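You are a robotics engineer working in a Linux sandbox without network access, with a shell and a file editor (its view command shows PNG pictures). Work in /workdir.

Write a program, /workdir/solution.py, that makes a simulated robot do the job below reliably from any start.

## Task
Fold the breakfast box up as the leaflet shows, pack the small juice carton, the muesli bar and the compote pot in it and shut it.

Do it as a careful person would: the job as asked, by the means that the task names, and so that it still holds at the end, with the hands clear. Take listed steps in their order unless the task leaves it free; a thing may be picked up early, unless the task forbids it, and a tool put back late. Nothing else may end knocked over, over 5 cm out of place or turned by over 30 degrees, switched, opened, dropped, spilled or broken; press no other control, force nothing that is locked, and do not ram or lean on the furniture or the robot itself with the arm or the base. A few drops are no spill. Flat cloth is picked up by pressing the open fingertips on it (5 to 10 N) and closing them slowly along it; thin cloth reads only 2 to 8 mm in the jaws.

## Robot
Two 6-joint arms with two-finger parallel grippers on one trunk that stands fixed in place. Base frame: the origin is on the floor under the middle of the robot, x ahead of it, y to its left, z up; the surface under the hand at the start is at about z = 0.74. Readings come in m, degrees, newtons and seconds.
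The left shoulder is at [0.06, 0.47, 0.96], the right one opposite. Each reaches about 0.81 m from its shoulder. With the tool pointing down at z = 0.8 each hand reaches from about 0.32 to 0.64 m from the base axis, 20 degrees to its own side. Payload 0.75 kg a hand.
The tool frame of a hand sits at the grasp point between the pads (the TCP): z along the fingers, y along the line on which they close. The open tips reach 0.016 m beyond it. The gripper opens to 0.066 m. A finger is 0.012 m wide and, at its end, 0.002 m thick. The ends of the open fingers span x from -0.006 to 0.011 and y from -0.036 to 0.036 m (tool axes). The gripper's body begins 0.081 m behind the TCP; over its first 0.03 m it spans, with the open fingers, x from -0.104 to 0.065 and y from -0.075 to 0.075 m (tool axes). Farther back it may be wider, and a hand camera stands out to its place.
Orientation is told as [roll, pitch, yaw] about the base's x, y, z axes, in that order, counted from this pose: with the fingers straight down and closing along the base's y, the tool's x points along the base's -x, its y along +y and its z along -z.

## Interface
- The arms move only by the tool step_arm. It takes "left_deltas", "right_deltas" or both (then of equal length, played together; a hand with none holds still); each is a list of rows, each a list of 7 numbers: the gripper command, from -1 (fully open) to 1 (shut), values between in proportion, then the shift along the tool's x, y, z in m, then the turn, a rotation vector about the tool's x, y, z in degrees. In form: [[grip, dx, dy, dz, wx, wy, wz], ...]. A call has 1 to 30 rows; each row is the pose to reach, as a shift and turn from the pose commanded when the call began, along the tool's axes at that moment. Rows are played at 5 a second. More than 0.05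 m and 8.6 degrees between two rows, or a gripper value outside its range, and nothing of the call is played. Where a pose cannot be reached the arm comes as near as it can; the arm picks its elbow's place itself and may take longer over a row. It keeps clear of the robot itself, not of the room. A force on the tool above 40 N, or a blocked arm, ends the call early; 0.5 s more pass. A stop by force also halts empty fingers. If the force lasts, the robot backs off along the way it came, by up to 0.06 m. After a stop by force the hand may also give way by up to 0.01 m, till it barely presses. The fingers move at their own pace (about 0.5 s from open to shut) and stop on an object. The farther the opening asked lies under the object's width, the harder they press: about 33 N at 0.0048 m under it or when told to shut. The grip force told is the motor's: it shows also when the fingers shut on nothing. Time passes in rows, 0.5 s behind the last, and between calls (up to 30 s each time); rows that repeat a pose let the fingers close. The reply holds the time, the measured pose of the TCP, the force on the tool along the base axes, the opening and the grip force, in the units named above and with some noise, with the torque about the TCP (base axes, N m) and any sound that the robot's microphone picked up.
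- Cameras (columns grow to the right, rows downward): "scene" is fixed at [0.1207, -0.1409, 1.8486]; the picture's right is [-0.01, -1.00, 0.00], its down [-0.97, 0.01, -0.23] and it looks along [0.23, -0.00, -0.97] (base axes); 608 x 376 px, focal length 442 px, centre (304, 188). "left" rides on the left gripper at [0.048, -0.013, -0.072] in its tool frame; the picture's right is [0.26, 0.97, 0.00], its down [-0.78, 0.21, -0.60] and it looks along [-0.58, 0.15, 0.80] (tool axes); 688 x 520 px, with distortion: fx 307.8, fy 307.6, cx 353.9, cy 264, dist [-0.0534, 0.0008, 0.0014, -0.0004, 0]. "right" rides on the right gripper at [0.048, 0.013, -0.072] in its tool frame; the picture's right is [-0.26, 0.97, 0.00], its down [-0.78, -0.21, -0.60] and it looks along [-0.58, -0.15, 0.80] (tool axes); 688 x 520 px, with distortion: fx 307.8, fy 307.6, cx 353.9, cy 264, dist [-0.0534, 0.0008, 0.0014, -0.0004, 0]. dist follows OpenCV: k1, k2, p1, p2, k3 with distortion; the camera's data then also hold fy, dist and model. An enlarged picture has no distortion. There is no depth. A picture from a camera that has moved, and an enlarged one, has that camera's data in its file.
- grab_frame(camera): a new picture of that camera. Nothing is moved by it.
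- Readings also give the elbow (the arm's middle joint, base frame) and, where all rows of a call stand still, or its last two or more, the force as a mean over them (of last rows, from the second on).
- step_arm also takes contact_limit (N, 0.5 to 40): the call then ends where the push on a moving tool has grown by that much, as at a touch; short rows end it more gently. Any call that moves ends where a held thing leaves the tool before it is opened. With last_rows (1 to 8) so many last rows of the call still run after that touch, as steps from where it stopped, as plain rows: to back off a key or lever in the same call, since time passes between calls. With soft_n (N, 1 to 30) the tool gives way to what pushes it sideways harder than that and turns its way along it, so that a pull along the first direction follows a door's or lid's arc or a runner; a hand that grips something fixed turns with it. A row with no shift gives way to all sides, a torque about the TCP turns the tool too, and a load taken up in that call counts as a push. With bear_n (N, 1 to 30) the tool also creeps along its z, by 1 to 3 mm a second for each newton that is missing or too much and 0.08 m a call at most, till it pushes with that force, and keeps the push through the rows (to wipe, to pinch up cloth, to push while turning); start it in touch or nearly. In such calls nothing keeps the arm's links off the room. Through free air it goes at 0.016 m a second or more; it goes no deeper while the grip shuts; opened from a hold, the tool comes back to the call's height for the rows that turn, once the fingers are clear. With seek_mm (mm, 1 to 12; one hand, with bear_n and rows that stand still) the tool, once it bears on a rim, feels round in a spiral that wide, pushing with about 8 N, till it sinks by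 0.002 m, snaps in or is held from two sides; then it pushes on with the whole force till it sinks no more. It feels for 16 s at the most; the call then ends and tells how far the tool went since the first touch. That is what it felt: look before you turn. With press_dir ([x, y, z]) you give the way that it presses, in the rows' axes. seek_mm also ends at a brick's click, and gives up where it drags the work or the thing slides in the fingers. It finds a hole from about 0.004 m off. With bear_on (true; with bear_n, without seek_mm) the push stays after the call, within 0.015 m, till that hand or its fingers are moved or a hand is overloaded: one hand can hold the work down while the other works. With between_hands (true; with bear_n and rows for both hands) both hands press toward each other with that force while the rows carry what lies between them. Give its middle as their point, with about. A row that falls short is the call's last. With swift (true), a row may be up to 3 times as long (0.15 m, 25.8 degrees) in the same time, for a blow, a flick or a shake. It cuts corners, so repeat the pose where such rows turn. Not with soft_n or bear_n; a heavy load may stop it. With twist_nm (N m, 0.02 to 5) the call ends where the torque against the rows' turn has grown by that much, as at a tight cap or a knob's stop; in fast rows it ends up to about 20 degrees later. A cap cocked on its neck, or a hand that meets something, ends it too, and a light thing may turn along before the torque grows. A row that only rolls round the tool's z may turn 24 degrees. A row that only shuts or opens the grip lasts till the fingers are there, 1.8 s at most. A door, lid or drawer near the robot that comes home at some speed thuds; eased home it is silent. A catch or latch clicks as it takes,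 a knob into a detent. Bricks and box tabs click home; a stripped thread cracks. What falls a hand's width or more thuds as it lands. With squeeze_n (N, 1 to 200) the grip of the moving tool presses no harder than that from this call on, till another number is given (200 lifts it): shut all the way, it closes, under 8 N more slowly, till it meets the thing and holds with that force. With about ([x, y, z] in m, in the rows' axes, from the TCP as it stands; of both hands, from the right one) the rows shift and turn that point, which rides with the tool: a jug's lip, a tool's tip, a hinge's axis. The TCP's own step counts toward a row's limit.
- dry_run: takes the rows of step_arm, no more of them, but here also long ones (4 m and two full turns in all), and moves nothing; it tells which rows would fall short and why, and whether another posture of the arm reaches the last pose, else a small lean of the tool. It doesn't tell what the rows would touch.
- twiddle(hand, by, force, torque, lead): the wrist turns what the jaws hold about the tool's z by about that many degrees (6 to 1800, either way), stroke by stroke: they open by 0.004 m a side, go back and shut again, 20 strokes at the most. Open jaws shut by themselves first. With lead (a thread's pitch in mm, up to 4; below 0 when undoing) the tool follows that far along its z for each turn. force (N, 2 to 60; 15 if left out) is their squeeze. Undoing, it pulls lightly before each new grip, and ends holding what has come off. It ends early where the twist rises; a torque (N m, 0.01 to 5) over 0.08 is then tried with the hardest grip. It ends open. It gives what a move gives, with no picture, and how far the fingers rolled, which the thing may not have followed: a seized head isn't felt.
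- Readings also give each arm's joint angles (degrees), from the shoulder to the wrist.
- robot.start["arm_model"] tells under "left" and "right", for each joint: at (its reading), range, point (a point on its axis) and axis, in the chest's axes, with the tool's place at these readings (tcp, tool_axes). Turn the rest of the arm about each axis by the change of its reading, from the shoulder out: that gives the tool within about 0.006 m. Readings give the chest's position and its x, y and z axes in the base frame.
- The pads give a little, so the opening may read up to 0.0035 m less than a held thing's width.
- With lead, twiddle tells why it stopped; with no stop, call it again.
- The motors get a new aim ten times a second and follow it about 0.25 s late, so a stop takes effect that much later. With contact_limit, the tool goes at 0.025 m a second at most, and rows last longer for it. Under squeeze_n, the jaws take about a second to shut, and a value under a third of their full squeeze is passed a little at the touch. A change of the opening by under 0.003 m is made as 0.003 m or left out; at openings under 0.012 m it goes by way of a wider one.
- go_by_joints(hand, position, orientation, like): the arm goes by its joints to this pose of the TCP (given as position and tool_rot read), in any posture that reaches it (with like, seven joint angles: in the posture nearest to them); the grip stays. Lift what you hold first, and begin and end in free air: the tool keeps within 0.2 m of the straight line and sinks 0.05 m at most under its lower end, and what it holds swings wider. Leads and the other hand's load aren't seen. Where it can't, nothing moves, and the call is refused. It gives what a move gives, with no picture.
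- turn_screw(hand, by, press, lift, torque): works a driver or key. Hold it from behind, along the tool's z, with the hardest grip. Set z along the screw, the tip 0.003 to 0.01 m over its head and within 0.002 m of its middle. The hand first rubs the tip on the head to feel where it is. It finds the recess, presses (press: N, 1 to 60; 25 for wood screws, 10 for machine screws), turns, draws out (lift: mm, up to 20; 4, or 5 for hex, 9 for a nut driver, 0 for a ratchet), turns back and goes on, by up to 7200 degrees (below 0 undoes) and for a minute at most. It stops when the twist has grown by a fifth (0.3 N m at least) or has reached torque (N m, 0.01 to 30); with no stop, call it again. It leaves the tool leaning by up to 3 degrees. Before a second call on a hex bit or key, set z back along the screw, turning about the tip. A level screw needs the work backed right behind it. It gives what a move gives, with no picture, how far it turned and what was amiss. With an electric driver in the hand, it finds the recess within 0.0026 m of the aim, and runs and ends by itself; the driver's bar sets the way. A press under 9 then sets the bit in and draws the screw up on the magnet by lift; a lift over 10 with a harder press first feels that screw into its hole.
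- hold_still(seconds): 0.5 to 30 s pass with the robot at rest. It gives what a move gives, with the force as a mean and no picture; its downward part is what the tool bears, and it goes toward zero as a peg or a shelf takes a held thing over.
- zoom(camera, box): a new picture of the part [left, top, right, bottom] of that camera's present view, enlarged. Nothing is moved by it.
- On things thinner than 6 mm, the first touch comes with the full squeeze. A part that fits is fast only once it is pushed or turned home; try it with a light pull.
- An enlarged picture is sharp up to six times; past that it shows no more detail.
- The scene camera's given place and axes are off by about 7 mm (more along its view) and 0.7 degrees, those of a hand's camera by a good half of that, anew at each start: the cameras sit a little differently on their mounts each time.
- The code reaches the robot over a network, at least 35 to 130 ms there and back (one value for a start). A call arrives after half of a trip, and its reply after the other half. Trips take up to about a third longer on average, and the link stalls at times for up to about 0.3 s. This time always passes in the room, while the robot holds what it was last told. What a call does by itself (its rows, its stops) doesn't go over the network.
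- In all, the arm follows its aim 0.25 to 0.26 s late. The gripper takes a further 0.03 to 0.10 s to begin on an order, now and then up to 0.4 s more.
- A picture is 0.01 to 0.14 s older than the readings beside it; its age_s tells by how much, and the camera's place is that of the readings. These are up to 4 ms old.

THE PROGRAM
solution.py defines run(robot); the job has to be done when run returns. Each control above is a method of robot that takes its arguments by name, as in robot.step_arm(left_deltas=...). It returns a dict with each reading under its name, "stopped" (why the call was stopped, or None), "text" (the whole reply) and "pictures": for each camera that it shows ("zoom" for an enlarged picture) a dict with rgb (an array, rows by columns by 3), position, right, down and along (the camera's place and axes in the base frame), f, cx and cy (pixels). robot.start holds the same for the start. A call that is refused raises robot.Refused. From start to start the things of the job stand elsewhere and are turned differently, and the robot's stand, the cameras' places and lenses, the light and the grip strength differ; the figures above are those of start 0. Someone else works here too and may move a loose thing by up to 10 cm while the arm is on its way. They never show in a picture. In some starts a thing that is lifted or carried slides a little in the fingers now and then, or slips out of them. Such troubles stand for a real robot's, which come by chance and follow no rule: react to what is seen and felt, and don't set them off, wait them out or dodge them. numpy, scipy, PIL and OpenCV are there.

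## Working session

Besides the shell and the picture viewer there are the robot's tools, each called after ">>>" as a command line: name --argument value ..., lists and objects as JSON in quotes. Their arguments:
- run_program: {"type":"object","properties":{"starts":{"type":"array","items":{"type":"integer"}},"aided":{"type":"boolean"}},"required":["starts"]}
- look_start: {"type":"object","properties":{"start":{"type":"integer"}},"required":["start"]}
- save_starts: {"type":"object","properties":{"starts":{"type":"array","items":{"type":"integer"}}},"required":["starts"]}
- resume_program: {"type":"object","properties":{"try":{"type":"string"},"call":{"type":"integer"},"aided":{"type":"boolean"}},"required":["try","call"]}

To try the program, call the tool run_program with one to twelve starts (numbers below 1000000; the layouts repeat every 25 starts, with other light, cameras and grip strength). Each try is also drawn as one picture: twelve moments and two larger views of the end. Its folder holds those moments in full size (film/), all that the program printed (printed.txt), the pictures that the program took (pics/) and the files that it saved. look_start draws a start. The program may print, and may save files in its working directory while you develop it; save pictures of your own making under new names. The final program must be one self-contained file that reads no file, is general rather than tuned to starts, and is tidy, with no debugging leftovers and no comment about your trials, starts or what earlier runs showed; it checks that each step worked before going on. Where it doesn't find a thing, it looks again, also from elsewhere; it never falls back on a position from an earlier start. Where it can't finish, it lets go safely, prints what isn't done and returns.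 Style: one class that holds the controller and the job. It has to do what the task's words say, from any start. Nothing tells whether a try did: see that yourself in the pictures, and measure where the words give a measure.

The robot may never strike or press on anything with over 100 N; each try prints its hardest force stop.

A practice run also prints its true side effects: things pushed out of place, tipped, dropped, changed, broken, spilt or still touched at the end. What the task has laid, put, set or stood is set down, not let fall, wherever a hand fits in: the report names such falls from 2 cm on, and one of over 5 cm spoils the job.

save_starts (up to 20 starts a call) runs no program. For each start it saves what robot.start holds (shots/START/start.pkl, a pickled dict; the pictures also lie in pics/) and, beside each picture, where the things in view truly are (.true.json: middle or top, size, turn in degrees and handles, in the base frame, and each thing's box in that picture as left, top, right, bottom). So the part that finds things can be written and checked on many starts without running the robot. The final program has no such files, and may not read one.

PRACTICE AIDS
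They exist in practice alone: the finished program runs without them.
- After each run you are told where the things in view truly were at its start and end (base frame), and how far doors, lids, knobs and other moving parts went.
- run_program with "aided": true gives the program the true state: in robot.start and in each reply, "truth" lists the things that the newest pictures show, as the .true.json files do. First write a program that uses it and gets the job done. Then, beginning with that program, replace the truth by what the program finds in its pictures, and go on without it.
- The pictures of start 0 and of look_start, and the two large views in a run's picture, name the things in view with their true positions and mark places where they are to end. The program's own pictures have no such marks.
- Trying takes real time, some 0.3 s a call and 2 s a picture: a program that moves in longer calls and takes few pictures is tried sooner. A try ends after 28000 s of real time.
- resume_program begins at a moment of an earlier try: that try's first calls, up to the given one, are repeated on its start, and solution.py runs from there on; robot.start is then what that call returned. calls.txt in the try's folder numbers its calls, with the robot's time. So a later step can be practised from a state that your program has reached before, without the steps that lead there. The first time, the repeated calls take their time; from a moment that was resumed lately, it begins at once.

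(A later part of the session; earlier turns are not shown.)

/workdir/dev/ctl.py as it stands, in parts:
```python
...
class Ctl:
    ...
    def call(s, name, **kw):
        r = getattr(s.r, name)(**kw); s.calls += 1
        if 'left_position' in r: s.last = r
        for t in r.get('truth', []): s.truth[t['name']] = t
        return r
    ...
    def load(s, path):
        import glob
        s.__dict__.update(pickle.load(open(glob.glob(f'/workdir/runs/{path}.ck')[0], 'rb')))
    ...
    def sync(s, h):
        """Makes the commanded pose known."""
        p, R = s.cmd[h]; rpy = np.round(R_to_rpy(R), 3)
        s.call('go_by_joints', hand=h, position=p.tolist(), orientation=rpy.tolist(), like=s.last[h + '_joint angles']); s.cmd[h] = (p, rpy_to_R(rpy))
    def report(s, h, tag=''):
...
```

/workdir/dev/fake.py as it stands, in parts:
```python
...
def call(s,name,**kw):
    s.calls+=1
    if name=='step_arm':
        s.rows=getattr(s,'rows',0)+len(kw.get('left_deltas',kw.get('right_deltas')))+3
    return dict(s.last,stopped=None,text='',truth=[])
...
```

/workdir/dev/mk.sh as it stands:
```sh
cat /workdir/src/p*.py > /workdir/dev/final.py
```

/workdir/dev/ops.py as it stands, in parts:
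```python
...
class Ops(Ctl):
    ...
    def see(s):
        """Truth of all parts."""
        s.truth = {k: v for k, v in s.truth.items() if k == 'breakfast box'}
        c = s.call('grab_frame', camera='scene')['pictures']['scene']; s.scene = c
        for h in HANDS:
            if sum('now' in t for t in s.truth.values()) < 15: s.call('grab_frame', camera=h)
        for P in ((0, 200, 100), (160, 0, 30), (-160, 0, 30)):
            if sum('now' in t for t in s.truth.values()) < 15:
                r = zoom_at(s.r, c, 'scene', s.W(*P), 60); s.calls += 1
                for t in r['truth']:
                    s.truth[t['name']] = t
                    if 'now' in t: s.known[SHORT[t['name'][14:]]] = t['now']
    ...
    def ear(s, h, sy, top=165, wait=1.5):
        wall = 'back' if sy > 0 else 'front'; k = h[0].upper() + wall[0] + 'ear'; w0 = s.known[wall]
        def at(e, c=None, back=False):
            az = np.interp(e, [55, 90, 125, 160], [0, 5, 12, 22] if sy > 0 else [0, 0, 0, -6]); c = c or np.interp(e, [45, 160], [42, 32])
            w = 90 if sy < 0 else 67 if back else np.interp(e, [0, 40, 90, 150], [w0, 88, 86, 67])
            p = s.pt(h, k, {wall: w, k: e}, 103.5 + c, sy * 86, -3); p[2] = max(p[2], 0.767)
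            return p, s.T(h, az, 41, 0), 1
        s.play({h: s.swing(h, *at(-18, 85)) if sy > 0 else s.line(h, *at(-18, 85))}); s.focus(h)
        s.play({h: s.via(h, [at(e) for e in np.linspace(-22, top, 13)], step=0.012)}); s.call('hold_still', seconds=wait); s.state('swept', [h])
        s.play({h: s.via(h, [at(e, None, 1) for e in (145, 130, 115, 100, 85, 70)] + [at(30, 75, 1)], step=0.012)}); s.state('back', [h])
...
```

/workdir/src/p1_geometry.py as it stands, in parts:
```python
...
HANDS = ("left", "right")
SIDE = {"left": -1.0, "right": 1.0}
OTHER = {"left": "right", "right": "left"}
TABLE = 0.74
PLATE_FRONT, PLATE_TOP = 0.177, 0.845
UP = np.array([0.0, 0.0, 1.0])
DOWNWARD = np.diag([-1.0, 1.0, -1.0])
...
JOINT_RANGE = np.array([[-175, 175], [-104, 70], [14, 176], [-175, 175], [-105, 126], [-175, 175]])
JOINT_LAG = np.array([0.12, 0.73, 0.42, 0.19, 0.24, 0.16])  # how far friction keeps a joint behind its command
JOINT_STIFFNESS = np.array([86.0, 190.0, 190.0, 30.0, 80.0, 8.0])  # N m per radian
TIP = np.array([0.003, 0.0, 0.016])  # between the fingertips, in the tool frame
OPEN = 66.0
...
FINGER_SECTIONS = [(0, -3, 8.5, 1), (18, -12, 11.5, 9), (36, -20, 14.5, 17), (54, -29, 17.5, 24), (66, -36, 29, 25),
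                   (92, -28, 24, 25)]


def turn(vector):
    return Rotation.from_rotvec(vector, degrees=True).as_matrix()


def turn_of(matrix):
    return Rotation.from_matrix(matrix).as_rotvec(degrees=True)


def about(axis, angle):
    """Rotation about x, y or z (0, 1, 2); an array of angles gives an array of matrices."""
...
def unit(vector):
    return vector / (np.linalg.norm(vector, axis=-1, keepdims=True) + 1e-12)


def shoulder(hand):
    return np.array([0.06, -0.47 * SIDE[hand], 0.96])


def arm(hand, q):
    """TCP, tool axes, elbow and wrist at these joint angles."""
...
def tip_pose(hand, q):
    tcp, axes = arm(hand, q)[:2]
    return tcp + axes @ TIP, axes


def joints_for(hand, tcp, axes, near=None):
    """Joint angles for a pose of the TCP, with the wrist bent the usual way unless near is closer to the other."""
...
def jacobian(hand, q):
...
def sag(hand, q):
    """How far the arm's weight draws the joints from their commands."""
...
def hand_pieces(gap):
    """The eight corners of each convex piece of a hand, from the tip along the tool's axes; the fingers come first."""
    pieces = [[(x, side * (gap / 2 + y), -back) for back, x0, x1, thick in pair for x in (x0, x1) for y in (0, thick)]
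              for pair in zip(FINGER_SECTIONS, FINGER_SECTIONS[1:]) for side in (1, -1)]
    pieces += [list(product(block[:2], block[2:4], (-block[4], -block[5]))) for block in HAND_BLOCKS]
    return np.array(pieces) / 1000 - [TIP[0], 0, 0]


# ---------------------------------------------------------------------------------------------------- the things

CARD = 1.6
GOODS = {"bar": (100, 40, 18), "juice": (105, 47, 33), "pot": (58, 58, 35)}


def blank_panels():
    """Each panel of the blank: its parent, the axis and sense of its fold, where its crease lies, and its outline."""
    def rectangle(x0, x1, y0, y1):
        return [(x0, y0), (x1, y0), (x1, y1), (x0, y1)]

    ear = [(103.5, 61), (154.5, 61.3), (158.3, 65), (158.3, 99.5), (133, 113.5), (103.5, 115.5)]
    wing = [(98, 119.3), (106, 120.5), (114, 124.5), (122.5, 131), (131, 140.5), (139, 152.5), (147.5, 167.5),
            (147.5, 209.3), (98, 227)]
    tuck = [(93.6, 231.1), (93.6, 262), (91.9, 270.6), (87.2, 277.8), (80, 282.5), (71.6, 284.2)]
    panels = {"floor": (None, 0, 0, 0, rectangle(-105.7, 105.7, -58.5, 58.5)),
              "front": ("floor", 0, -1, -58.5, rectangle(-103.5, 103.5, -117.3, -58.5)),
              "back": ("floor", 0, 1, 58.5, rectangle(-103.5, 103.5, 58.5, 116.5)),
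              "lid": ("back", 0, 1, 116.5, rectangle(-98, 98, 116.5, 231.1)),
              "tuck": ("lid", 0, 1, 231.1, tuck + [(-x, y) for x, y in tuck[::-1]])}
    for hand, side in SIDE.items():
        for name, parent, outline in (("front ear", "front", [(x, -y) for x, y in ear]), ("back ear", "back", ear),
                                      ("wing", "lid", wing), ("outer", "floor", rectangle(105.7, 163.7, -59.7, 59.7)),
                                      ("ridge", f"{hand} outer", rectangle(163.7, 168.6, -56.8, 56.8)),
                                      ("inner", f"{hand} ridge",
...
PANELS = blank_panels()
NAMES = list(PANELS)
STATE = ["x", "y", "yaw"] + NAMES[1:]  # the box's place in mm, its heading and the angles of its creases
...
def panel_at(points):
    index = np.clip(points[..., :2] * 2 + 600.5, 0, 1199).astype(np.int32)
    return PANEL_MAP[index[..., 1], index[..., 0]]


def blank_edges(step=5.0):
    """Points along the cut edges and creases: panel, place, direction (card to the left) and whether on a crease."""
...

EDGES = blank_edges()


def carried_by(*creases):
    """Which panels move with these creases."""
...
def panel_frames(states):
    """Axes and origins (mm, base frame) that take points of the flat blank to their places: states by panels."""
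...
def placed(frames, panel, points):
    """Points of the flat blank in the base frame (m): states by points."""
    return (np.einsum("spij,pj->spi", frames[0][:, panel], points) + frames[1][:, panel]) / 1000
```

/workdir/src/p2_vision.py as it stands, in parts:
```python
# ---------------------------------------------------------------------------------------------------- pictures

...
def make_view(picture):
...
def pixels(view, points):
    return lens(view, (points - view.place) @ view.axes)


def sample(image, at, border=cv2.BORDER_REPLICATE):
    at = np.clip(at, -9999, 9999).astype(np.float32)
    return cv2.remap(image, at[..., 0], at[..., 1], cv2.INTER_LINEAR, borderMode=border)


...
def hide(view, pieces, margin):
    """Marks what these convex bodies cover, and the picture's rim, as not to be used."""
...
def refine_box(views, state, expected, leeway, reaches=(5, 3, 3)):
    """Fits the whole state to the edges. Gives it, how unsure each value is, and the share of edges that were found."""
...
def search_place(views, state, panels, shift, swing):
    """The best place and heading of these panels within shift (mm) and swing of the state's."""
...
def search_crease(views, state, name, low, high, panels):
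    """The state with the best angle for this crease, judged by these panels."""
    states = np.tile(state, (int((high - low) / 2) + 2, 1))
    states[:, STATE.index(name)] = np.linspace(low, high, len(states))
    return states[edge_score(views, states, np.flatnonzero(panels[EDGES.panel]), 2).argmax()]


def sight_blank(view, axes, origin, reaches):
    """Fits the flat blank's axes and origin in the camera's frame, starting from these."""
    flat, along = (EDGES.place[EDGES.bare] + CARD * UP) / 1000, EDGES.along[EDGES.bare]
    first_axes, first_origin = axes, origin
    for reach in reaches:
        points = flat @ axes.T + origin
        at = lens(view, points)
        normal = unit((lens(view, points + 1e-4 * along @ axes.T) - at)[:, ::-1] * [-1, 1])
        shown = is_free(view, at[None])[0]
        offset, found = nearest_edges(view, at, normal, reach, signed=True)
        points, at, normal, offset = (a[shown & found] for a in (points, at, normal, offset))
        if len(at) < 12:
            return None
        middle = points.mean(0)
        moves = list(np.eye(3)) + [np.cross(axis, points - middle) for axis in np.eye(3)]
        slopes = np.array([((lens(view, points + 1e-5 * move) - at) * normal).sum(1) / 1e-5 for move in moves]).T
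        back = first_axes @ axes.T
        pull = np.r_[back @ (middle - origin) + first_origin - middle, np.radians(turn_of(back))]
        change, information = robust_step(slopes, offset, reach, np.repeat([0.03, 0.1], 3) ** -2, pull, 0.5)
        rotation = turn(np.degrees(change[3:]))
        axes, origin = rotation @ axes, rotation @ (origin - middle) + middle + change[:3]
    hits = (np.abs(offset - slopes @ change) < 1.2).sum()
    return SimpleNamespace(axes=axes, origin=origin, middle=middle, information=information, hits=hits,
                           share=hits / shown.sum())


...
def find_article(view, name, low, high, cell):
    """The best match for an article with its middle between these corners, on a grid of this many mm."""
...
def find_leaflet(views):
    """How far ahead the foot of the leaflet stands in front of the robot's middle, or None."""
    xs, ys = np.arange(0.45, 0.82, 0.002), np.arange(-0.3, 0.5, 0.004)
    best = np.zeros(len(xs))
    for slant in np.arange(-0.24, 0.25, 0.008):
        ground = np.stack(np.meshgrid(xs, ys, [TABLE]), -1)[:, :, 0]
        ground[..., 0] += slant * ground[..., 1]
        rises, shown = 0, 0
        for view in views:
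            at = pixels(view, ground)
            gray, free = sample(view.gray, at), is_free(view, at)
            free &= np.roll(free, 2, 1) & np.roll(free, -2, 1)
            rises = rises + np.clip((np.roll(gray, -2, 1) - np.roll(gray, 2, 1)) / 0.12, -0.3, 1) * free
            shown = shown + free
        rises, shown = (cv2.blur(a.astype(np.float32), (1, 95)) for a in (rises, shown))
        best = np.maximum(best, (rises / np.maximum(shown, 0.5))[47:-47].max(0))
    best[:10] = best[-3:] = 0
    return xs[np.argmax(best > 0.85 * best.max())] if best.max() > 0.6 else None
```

```bash
cd /workdir; cat > src/p3_control.py <<'EOF'
# ---------------------------------------------------------------------------------------------------- the job

CAMERAS = HANDS + ("scene",)
REST = {hand: np.array([0.27, -0.49 * side, 0.93]) for hand, side in SIDE.items()}
# How far off a camera's data may be: its arm's six joints, its place (mm) and its axes.
USUAL_ERRORS = np.array([[1.2, 0.8, 0.8, 3, 1.5, 3] + [shift] * 3 + [swing] * 3
                         for shift, swing in ((4, 0.35), (4, 0.35), (10, 0.6))])
# Poses over the flat blank: x, distance from its middle to the hand's side, z, roll, pitch, yaw.
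SIGHTING_POSES = [(0.38, 0.14, 0.89, 10, 0, 0), (0.36, 0.16, 0.85, 40, -10, -20), (0.33, 0.08, 0.85, 25, -15, 30),
                  (0.36, 0.10, 0.86, 5, 5, 90), (0.40, 0.02, 0.85, 40, -15, 70), (0.42, 0.10, 0.84, 20, 10, 0)]
PARKING = {"left": [(0.33, 0.42), (0.46, 0.42)], "right": [(0.33, -0.48), (0.46, -0.48), (0.33, -0.59), (0.46, -0.59)]}
GRASP_HEIGHT = {"bar": 4, "juice": 18, "pot": 22}
PACKED = {"bar": (-35, 31, 12, 20), "juice": (-35, -24, 25, -15), "pot": (52, 0, 24, 0)}  # fingertips' X, Y, z, lean
# A wall's angle as it is folded by its ear, the ear's angle there, and the slant of the fingers on the ear.
WALL_STROKE = np.array([(0, 42, 8), (15, 40, 16), (30, 35, 25), (45, 28, 33), (60, 22, 40), (80, 14, 43), (110, -3, 43),
                        (148, -24, 43), (156, -33, 43)])


class BreakfastPacker:
    """A waypoint is (place of the fingertips, tool axes, gap in mm); None keeps the value before it."""

    def __init__(self, robot):
        self.robot, self.reply = robot, robot.start
        self.errors = {camera: np.zeros(12) for camera in CAMERAS}
        self.goal, self.command, self.trend, self.trim, self.mount = {}, {}, {}, {}, {}
        self.gap = dict.fromkeys(HANDS, OPEN)
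        self.holds = dict.fromkeys(HANDS)
        self.take_over()
        for hand in HANDS:
            view, (tcp, axes) = make_view(robot.start["pictures"][hand]), self.command[hand]
            self.mount[hand] = ((view.place - tcp) @ axes, axes.T @ view.axes)
        self.scene = robot.start["pictures"]["scene"]
        self.box = np.r_[330.0, -30, -90, np.zeros(len(STATE) - 3)]
        self.leaflet = None
        self.goods = {}
        self.clicks = self.tries = 0

    # ------------------------------------------------------------------------------------------------ moving

    def call(self, name, **arguments):
        reply = getattr(self.robot, name)(**arguments)
        if "left_position" in reply:
            self.reply = reply
        self.clicks += reply["text"].count("click")
        return reply

    def joints(self, hand):
        """The joint readings, sharpened by the finer reading of the tool's place."""
        q = np.delete(self.reply[f"{hand}_joint angles"], 2)
        axes = Rotation.from_euler("xyz", self.reply[f"{hand}_tool_rot"], degrees=True).as_matrix() @ DOWNWARD
        finer = joints_for(hand, np.array(self.reply[f"{hand}_position"]), axes, q) if q[2] > 20 else q
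        return finer if np.abs(finer - q).max() < 0.5 else q

    def pose(self, hand):
        return tip_pose(hand, self.joints(hand) + self.errors[hand][:6])

    def aim(self, hand):
        return tip_pose(hand, self.goal[hand] + self.errors[hand][:6])

    def width(self, hand):
        return 1000 * self.reply[f"{hand}_width"]

    def take_over(self):
        """Goes on from where the hands are, as the robot does after a stop."""
        for hand in HANDS:
            self.goal[hand] = self.joints(hand)
            self.command[hand] = arm(hand, self.goal[hand])[:2]
            self.trend[hand], self.trim[hand] = np.zeros(6), np.zeros(6)

    def solve(self, hand, tip, axes, gap):
        """The joint readings at which the fingertips truly are at this waypoint."""
        q = joints_for(hand, tip - axes @ TIP, axes) - self.errors[hand][:6]
        if np.any((q < JOINT_RANGE[:, 0]) | (q > JOINT_RANGE[:, 1])):
            raise RuntimeError(f"a pose is beyond the {hand} arm's joints")
        if headroom(tip, axes, gap) < 0:
            raise RuntimeError(f"the {hand} hand would meet the table or the robot")
        return q

    def reaches(self, hand, *waypoints):
        try:
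            for waypoint in waypoints:
                self.solve(hand, *waypoint)
        except RuntimeError:
            return False
        return True

    def route(self, hand, *waypoints, step=30):
        """Rows about step mm apart on straight lines through the waypoints."""
        rows, start = [], (*self.aim(hand), self.gap[hand])
        for waypoint in waypoints:
            end = [old if new is None else new for old, new in zip(start, waypoint)]
            shift, swing = end[0] - start[0], turn_of(start[1].T @ end[1])
            count = int(max(np.linalg.norm(shift) * 1000 / step, np.linalg.norm(swing) / min(step / 2, 7))) + 1
            rows += [(start[0] + shift * k / count, start[1] @ turn(swing * k / count), end[2])
                     for k in range(1, count + 1)]
            start = end
        return rows

    def orders(self, hand, rows, push, pressing):
        """The commands that make up for sag and friction along these rows and add a push (N)."""
        q, trend = self.goal[hand], self.trend[hand]
        if np.abs(self.joints(hand) - q).max() < 1.5 and not self.trim[hand].any():
            q = self.joints(hand)
        orders = [(*self.command[hand], self.gap[hand])]
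        for row in rows:
            before, q = q, self.solve(hand, *row)
            motion, levers = q - before, jacobian(hand, q)
            if pressing and np.any(push):
                trend, motion = 0, np.degrees(np.linalg.solve(levers, np.r_[0.005 * unit(push), 0, 0, 0]))
            trend = np.clip(np.where(motion * trend < 0, 0, trend) + motion / (JOINT_LAG / 2 + 0.05), -1, 1)
            ahead = JOINT_LAG * trend - sag(hand, q) + np.degrees(push @ levers[:3] / JOINT_STIFFNESS)
            orders.append((*arm(hand, q + ahead + self.trim[hand])[:2], row[2]))
        return orders, q, trend

    def play(self, routes, pushes=None, pressing=False, **options):
        """Plays the rows of one hand or both. A stop raises an error."""
        length = max(map(len, routes.values()))
        plans = {hand: self.orders(hand, rows + rows[-1:] * (length - len(rows)), (pushes or {}).get(hand, 0 * UP),
                                   pressing) for hand, rows in routes.items()}
        steps = {hand: [(a, b[0] - a[0], turn_of(a[1].T @ b[1]), b[2]) for a, b in zip(plan[0], plan[0][1:])]
                 for hand, plan in plans.items()}
        parts = np.max([[int(max(np.linalg.norm(shift) / 0.048, np.linalg.norm(swing) / 8.4)) + 1
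                         for _, shift, swing, _ in own] for own in steps.values()], axis=0)
        orders = {hand: [(a[0] + shift * k / count, a[1] @ turn(swing * k / count), gap)
                         for (a, shift, swing, gap), count in zip(own, parts) for k in range(1, count + 1)]
                  for hand, own in steps.items()}
        for first in range(0, parts.sum(), 30):
            deltas = {}
            for hand, own in orders.items():
                tcp, axes = self.command[hand]
                deltas[f"{hand}_deltas"] = [np.r_[1 - 2 * gap / OPEN, (place - tcp) @ axes, turn_of(axes.T @ to)].tolist()
                                            for place, to, gap in own[first:first + 30]]
            self.drive("step_arm", **deltas, **options)
            for hand, own in orders.items():
                *self.command[hand], self.gap[hand] = own[first:first + 30][-1]
        for hand, plan in plans.items():
            _, self.goal[hand], self.trend[hand] = plan

    def drive(self, name, **arguments):
        stopped = self.call(name, **arguments)["stopped"]
        if stopped:
            self.take_over()
            raise RuntimeError(stopped)

    def move(self, hand, *waypoints, step=30, push=0 * UP, **options):
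        self.play({hand: self.route(hand, *waypoints, step=step)}, {hand: push}, **options)

    def shift(self, hand, by, **options):
        self.move(hand, (self.pose(hand)[0] + by / 1000, None, None), **options)

    def press(self, hand, tip, force, **options):
        self.move(hand, (tip, None, None), push=-force * UP, pressing=True, **options)

    def settle(self, hand):
        """In free air, works off what the hand is left away from its aim."""
        for _ in range(3):
            if np.linalg.norm(self.pose(hand)[0] - self.aim(hand)[0]) < 0.002:
                return
            left_over = self.goal[hand] - self.joints(hand)
            self.trim[hand] += 0.8 * left_over
            reversing = (left_over * self.trend[hand] < 0) & (np.abs(left_over) > 0.15)
            self.trend[hand] = np.where(reversing, np.sign(left_over) / 2, self.trend[hand])
            self.move(hand, (None, None, None))

    def grip(self, hand, gap, squeeze=200):
        self.gap[hand] = gap
        self.drive("step_arm", squeeze_n=squeeze, **{f"{hand}_deltas": [[1 - 2 * gap / OPEN] + [0.0] * 6] * 3})

    def wait(self, seconds):
        self.call("hold_still", seconds=seconds)

    def obstacles(self, hand):
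        """Points on the box, the goods, the leaflet and the other hand."""
        tip, axes = self.aim(OTHER[hand])
        points = [box_points(self.box), hand_points(self.gap[OTHER[hand]]) @ axes.T + tip]
        points += [article_points(name, article) for name, article in self.goods.items()]
        return np.vstack(points + ([leaflet_points(*self.leaflet)] if self.leaflet else []))

    def detour(self, hand, tip, axes, gap):
        """Rows that lead to a waypoint by the joints, as far around the obstacles as is needed."""
        gap = self.gap[hand] if gap is None else gap
        start, end = self.goal[hand], self.solve(hand, tip, axes, gap)
        home = joints_for(hand, np.array([0.33, -0.38 * SIDE[hand], 0.85]), DOWNWARD)
        obstacles, widest = self.obstacles(hand), max(gap, self.gap[hand])
        enough = min(20, clearance(*self.aim(hand), widest, obstacles) - 2, clearance(tip, axes, widest, obstacles) - 2)
        share = np.linspace(0, 1, 201)[:, None]
        bulge, choices = np.clip(4 * np.minimum(share, 1 - share), 0, 1), []
        for homeward, upward in ((0, 0), (0, 6), (0.3, 0), (0.3, 8), (0.7, 0), (0, 16), (1, 0), (1, 14)):
            path = start + (end - start) * np.clip(1.6 * share - 0.3, 0, 1)
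            path[:, :3] += bulge * (homeward * (home - path)[:, :3] - [0, upward, 0])
            spent = np.cumsum(np.r_[0, np.abs(np.diff(path, axis=0) / [4, 4, 5, 7, 7, 8]).max(1) + 1e-9])
            picks = np.minimum(np.searchsorted(spent, np.linspace(0, spent[-1], int(spent[-1]) + 2)[1:]), 200)
            rows = [(*tip_pose(hand, q + self.errors[hand][:6]), gap) for q in path[picks]]
            choices.append((min(clearance(*row[:2], widest, obstacles) for row in rows), rows))
            if choices[-1][0] >= enough:
                break
        self.trim[hand] = np.zeros(6)
        return max(choices, key=lambda choice: choice[0])[1]

    def travel(self, hand, tip, axes, gap=None):
        self.play({hand: self.detour(hand, tip, axes, gap)})

    def rest(self, *hands):
        self.play({hand: self.detour(hand, REST[hand], DOWNWARD, OPEN) for hand in hands})

    def anchor(self, hand):
        """Orders the present command as an absolute pose, so that the steps after it count from a known one."""
        tcp, axes = self.command[hand]
        angles = Rotation.from_matrix(axes @ DOWNWARD).as_euler("xyz", degrees=True)
        self.drive("go_by_joints", hand=hand, position=tcp.tolist(), orientation=angles.tolist(),
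                   like=list(self.reply[f"{hand}_joint angles"]))

    def let_go(self, hand, gap=40, back=55):
        self.shift(hand, 0 * UP)
        self.grip(hand, gap)
        self.holds[hand] = None
        self.shift(hand, -back * self.aim(hand)[1][:, 2])

    def withdraw(self):
        """After trouble: sets down what is carried, lets go, and draws both hands back."""
        for hand in sorted(HANDS, key=lambda hand: self.holds[hand] is not None):
            if self.holds[hand] in GOODS and self.carries(hand):
                self.shift(hand, 80 * UP, step=15)
                self.park(hand)
            elif self.pose(hand)[0][2] < 0.95:
                self.let_go(hand, min(self.width(hand) + 16, OPEN), 70)
                self.shift(hand, 25 * UP)
            self.holds[hand] = None
        for hand in HANDS:
            self.anchor(hand)

    # ------------------------------------------------------------------------------------------------ the box frame

    def angle(self, crease):
        return self.box[STATE.index(crease)]

    def vector(self, hand, x, y, z):
        return about(2, self.box[2]) @ [SIDE[hand] * x, y, z]

    def spot(self, hand, x, y, z):
        return (np.r_[self.box[:2], 1000 * TABLE] + self.vector(hand, x, y, z)) / 1000

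    def tool(self, hand, azimuth, pitch, roll=0, lean=0):
        """Axes of a tool that comes from its side (azimuth above 0: from the front), camera up, leant toward -Y."""
        side = SIDE[hand]
        return (about(2, self.box[2]) @ about(0, lean) @ about(2, 90 - side * (90 + azimuth)) @ about(1, -90 - pitch)
                @ about(2, side * roll))

    def at(self, hand, x, y, z, axes=None, gap=None):
        return self.spot(hand, x, y, z), axes, gap

    def on_panel(self, hand, name, angles, x, y, above=0):
        """A point of the blank and its panel's axes, with the creases from the floor to that panel at these angles."""
        state, crease = self.box.copy(), name
        for angle in angles[::-1]:
            state[STATE.index(crease)], crease = angle, PANELS[crease][0]
        axes, origin = (part[0, NAMES.index(name)] for part in panel_frames(state))
        return (origin + axes @ [SIDE[hand] * x, y, above]) / 1000, axes

    # ------------------------------------------------------------------------------------------------ seeing

    def camera_pose(self, view, errors):
        """Where a picture was truly taken from, given its camera's errors."""
        place, axes = view.mount
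        place, axes = place + errors[6:9] / 1000, turn(errors[9:]) @ axes
        if view.camera == "scene":
            return place, axes
        tcp, tool = arm(view.camera, view.joints + errors[:6])[:2]
        return tcp + tool @ place, tool @ axes

    def view_of(self, camera, picture):
        view = make_view(picture)
        view.camera, view.mount = camera, self.mount.get(camera, (view.place, view.axes))
        view.joints = self.joints(camera) if camera in HANDS else None
        view.place, view.axes = self.camera_pose(view, self.errors[camera])
        return view

    def look(self, camera, points=None):
        """A new picture with the robot blanked out; given points, enlarged to them."""
        if points is None:
            view = self.view_of(camera, self.call("grab_frame", camera=camera)["pictures"][camera])
        else:
            frame = frame_around(self.view_of(camera, self.scene), points)
            view = self.view_of(camera, self.call("zoom", camera=camera, box=frame)["pictures"]["zoom"])
        hide(view, [PLATE], 2)
        for hand in HANDS:
            tip, axes = self.pose(hand)
            pieces = hand_pieces(self.width(hand)) @ axes.T + tip
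            if hand == camera:
                hide(view, pieces[:FINGER_PIECES], 10)
            else:
                hide(view, [*pieces, *arm_pieces(hand, self.joints(hand) + self.errors[hand][:6])], 2)
        return view

    def survey(self):
        """Pictures of the whole table: from the scene camera, then from the hands."""
        self.rest(*HANDS)
        yield self.look("scene")
        for hand in HANDS[::-1]:
            for x, y, yaw, tilt in ((0.42, 0.36, 10, 28), (0.30, 0.42, 0, 0), (0.40, 0.52, -10, 25), (0.36, 0.2, 20, 10)):
                axes = about(2, SIDE[hand] * yaw) @ about(1, -tilt) @ DOWNWARD
                self.travel(hand, np.array([x, -SIDE[hand] * y, 1.0]), axes, OPEN)
                yield self.look(hand)
            self.rest(hand)

    def find_blank(self):
        for view in self.survey():
            state = search_place([view], self.box, carried_by("floor"), 220, 65)
            state, _, share = refine_box([view], state, state, np.r_[30, 30, 10, np.full(len(STATE) - 3, 0.01)])
            if share > 0.6:
                self.box = state
                return
        raise RuntimeError("the flat box is not in sight")

    def sight(self, camera):
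        """A picture of the flat blank and the blank's pose in it, in a list that is empty if the fit is poor."""
        view = self.look(camera, box_points(self.box) if camera == "scene" else None)
        axes, origin = view.axes.T @ about(2, self.box[2]), (self.spot("right", 0, 0, 0) - view.place) @ view.axes
        fits = [sight_blank(view, axes, origin, (70, 40, 24, 12, 6, 3, 3)[first:]) for first in (3, 1, 0)]
        good = [(view, fit) for fit in fits if fit and fit.hits > 60 and fit.share > 0.6]
        return sorted(good, key=lambda sighting: -sighting[1].hits)[:1]

    def fit_errors(self, sightings):
        """Finds the errors of joints and cameras, and the blank's place, that explain these sightings."""
        floor = np.diag(np.repeat([0.0004, 0.0015], 3) ** 2)
        weights = [np.linalg.cholesky(np.linalg.inv(np.linalg.inv(fit.information) + floor)).T for _, fit in sightings]

        def misfit(values):
            errors = dict(zip(CAMERAS, values[3:].reshape(3, 12)))
            parts = [(values[:3] - self.box[:3]) / [40, 40, 5], values[3:] / USUAL_ERRORS.ravel()]
            for (view, fit), weight in zip(sightings, weights):
                place, axes = self.camera_pose(view, errors[view.camera])
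                swing = axes.T @ about(2, values[2]) @ fit.axes.T
                shift = swing @ (fit.middle - fit.origin) + (np.r_[values[:2] / 1000, TABLE] - place) @ axes - fit.middle
                parts.append(weight @ np.r_[shift, np.radians(turn_of(swing))])
            return np.concatenate(parts)

        values = least_squares(misfit, np.concatenate([self.box[:3], *self.errors.values()]), loss="soft_l1", f_scale=2,
                               ftol=1e-4).x
        self.box[:3], self.errors = values[:3], dict(zip(CAMERAS, values[3:].reshape(3, 12)))

    def calibrate(self):
        """Measures the arms' and cameras' errors against the flat blank, which must lie still meanwhile."""
        self.errors = {camera: np.zeros(12) for camera in CAMERAS}
        self.rest(*HANDS)
        for hand in HANDS:
            self.anchor(hand)
        self.find_blank()
        before = self.sight("scene")
        sightings = before.copy()
        for hand, side in SIDE.items():
            for x, y, z, roll, pitch, yaw in SIGHTING_POSES:
                tip = np.array([x, self.box[1] / 1000 - side * y, z + 0.015 * self.tries])
                axes = about(0, side * roll) @ about(1, pitch) @ about(2, side * yaw) @ DOWNWARD
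                nearer = (tip + share * (REST[hand] - tip) for share in np.arange(0, 1, 0.05))
                self.travel(hand, next((p for p in nearer if self.reaches(hand, (p, axes, OPEN))), tip), axes, OPEN)
                self.wait(0.5)
                sightings += self.sight(hand)
                self.fit_errors(sightings)
            self.stand_by(hand)
            sightings += self.sight(hand)
            self.fit_errors(sightings)
            self.rest(hand)
        moved = any(np.linalg.norm(a.axes @ p.origin - b.axes @ q.origin) > 0.006
                    for (a, p), (b, q) in zip(before, self.sight("scene")))
        return not moved and all(sum(view.camera == hand for view, _ in sightings) >= 4 for hand in HANDS)

    def look_around(self):
        """Looks for the leaflet and for the goods whose places are not known."""
        views = []
        for view in self.survey():
            views.append(view)
            for name in GOODS.keys() - self.goods.keys():
                article = find_article(view, name, (0.2, -0.66), (0.82, 0.6), 3)
                if article.score > 0.45:
                    self.goods[name] = article
            if len(views) > 1:
                self.leaflet = self.leaflet or find_leaflet(views)
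            if self.leaflet and len(self.goods) == len(GOODS):
                break
        return len(self.goods) == len(GOODS)

    def stand_by(self, *hands, high=False):
        """Takes the hands to the box's sides, from where their cameras see it."""
        self.play({hand: self.detour(hand, *self.at(hand, 250, 0, 200 if high else 135,
                                                    self.tool(hand, 0, 20 if high else 30), None)) for hand in hands})

    def observe(self, creases=(), shift=12):
        """Measures the box anew. Creases maps those that have been worked on to the range that each may lie in."""
        creases = dict(creases)
        for name, limits in creases.items():
            self.box[STATE.index(name)] = np.mean(limits)
        for effort in range(4):
            free = [hand for hand in HANDS if not self.holds[hand]]
            if effort > 1 and free:
                self.stand_by(*free, high=effort > 2)
            if effort != 1:
                views = [self.look("scene", box_points(self.box) if effort < 3 else None), *map(self.look, HANDS)]
            state, unsure, share = track_box(views, self.box, creases, 120 if effort else shift)
            if share > 0.55 and max(unsure[[0, 1, 2, *map(STATE.index, creases)]]) < 3:
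                self.box = state
                return
        raise RuntimeError("the box does not look as it should")

EOF
python - <<'EOF'
s=open('/workdir/src/p1_geometry.py').read()
s=s.replace('PLATE_FRONT, PLATE_TOP = 0.177, 0.845\n','PLATE = np.array(list(product((-0.2, 0.174), (-0.6, 0.6), (0.79, 0.84))))  # the plate that carries the arms\n')
s=s.replace('''                   (92, -28, 24, 25)]
''','''                   (92, -28, 24, 25)]
FINGER_PIECES = 2 * len(FINGER_SECTIONS) - 2
''')
s=s.replace('''    return np.array(pieces) / 1000 - [TIP[0], 0, 0]
''','''    return np.array(pieces) / 1000 - [TIP[0], 0, 0]


def hand_points(gap):
    pieces = hand_pieces(gap)
    return np.unique((pieces[:, None] + pieces[:, :, None]).reshape(-1, 3) / 2, axis=0)


def arm_pieces(hand, q):
    cube = np.array(list(product((-0.032, 0.032), repeat=3)))
    ends = (shoulder(hand) - 0.1 * UP, shoulder(hand), *arm(hand, q)[2:])
    return [np.r_[a + cube, b + cube] for a, b in zip(ends, ends[1:])]


def headroom(tip, axes, gap):
    """How far (mm) the hand keeps from the robot's plate and, its fingertips aside, from the table."""
    pieces = hand_pieces(gap) @ axes.T + tip
    return 1000 * min(pieces[4:, :, 2].min() - TABLE - 0.003, (pieces - PLATE[-1])[..., ::2].max(2).min() - 0.003)


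def clearance(tip, axes, gap, obstacles):
    """How far (mm) the hand keeps from these points, the plate and the table."""
    pieces, points = hand_pieces(gap), (obstacles - tip) @ axes
    apart = np.maximum(pieces.min(1)[:, None] - points, points - pieces.max(1)[:, None]).max(2)
    room = min(headroom(tip, axes, gap), 1000 * (tip[2] - TABLE))
    return min(1000 * apart.min(), room) if room > 0 else room - 100
''')
s=s.replace('''EDGES = blank_edges()
''','''EDGES = blank_edges()
GRID = np.array(list(product(range(-222, 223, 12), range(-114, 283, 12), [0.0])))
GRID = GRID[panel_at(GRID) >= 0]
''')
s=s.rstrip('\n')+'''


def box_points(state):
    return placed(panel_frames(state), np.r_[panel_at(GRID), EDGES.panel[::3]], np.r_[GRID, EDGES.place[::3]])[0]


def article_points(name, article):
    shares = np.array(list(product(np.linspace(-0.5, 0.5, 9), np.linspace(-0.5, 0.5, 5), (0.5, 1))))
    if name == "pot":
        shares[:, :2] = unit(shares[:, :2]) * np.abs(shares[:, :2]).max(1, keepdims=True)
    return shares * GOODS[name] @ about(2, article.yaw).T / 1000 + np.r_[article.place, TABLE]


def leaflet_points(foot, slant):
    """Points on the face of the leaflet, which leans back."""
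    y, z = np.mgrid[-0.2:0.4:0.02, 0:0.27:0.02].reshape(2, -1)
    return np.c_[foot + slant * y + 0.45 * z, y, TABLE + z]


'''
open('/workdir/src/p1_geometry.py','w').write(s)
s=open('/workdir/src/p2_vision.py').read()
s=s.replace('''def sample(image''','''def frame_around(view, points):
    """The part of the picture (left, top, right, bottom) that holds these points with some room around them."""
    at, size = pixels(view, points), np.array(view.gray.shape[::-1])
    half = size / 2 * min(((np.ptp(at, axis=0) + 36) / size).max(), 1)
    middle = np.clip((at.min(0) + at.max(0)) / 2, half, size - half)
    return np.r_[middle - half, middle + half].astype(int).tolist()


def sample(image''')
s=s.replace('''def sight_blank(''','''def track_box(views, state, creases, shift):
    """Finds the box within shift (mm) of the state's place, with these creases anywhere in their ranges."""
    state = search_place(views, state, ~carried_by(*creases), shift, shift / 3)
    names = [name for name in NAMES if name in creases]
    for k, name in enumerate(names):
        state = search_crease(views, state, name, *creases[name], carried_by(name) & ~carried_by(*names[k + 1:]))
    return refine_box(views, state, state, np.array([4, 4, 4] + [6 if name in creases else 2 for name in NAMES[1:]]))


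def sight_blank(''')
s=s.replace('''    """How far ahead the foot of the leaflet stands in front of the robot's middle, or None."""''','''    """The line of the leaflet's foot on the table (its x at y = 0 and its slope), or None."""''')
s=s.replace('''    best = np.zeros(len(xs))
    for slant in np.arange(-0.24, 0.25, 0.008):''','''    slants, scores = np.arange(-0.24, 0.25, 0.008), []
    for slant in slants:''')
s=s.replace('''        best = np.maximum(best, (rises / np.maximum(shown, 0.5))[47:-47].max(0))
    best[:10] = best[-3:] = 0
    return xs[np.argmax(best > 0.85 * best.max())] if best.max() > 0.6 else None
''','''        scores.append((rises / np.maximum(shown, 0.5))[47:-47, 10:-3].max(0))
    best = np.max(scores, axis=0)
    nearest = np.argmax(best > 0.85 * best.max())
    return (xs[10 + nearest], slants[np.argmax(scores, axis=0)[nearest]]) if best.max() > 0.6 else None
''')
open('/workdir/src/p2_vision.py','w').write(s)
EOF
sh dev/mk.sh; cd dev; python - <<'EOF'
import pickle,numpy as np, final, geo, types
r=types.SimpleNamespace(start=pickle.load(open('/workdir/shots/0/start.pkl','rb')))
p=final.BreakfastPacker(r); p.box[2]=-80
for h in final.HANDS: print(np.abs(p.tool(h,20,35,-70)-geo.tool(h,geo.Rz(-80),20,35,-70)).max())
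EOF
```

```text
1.6653345369377348e-16
2.220446049250313e-16
```

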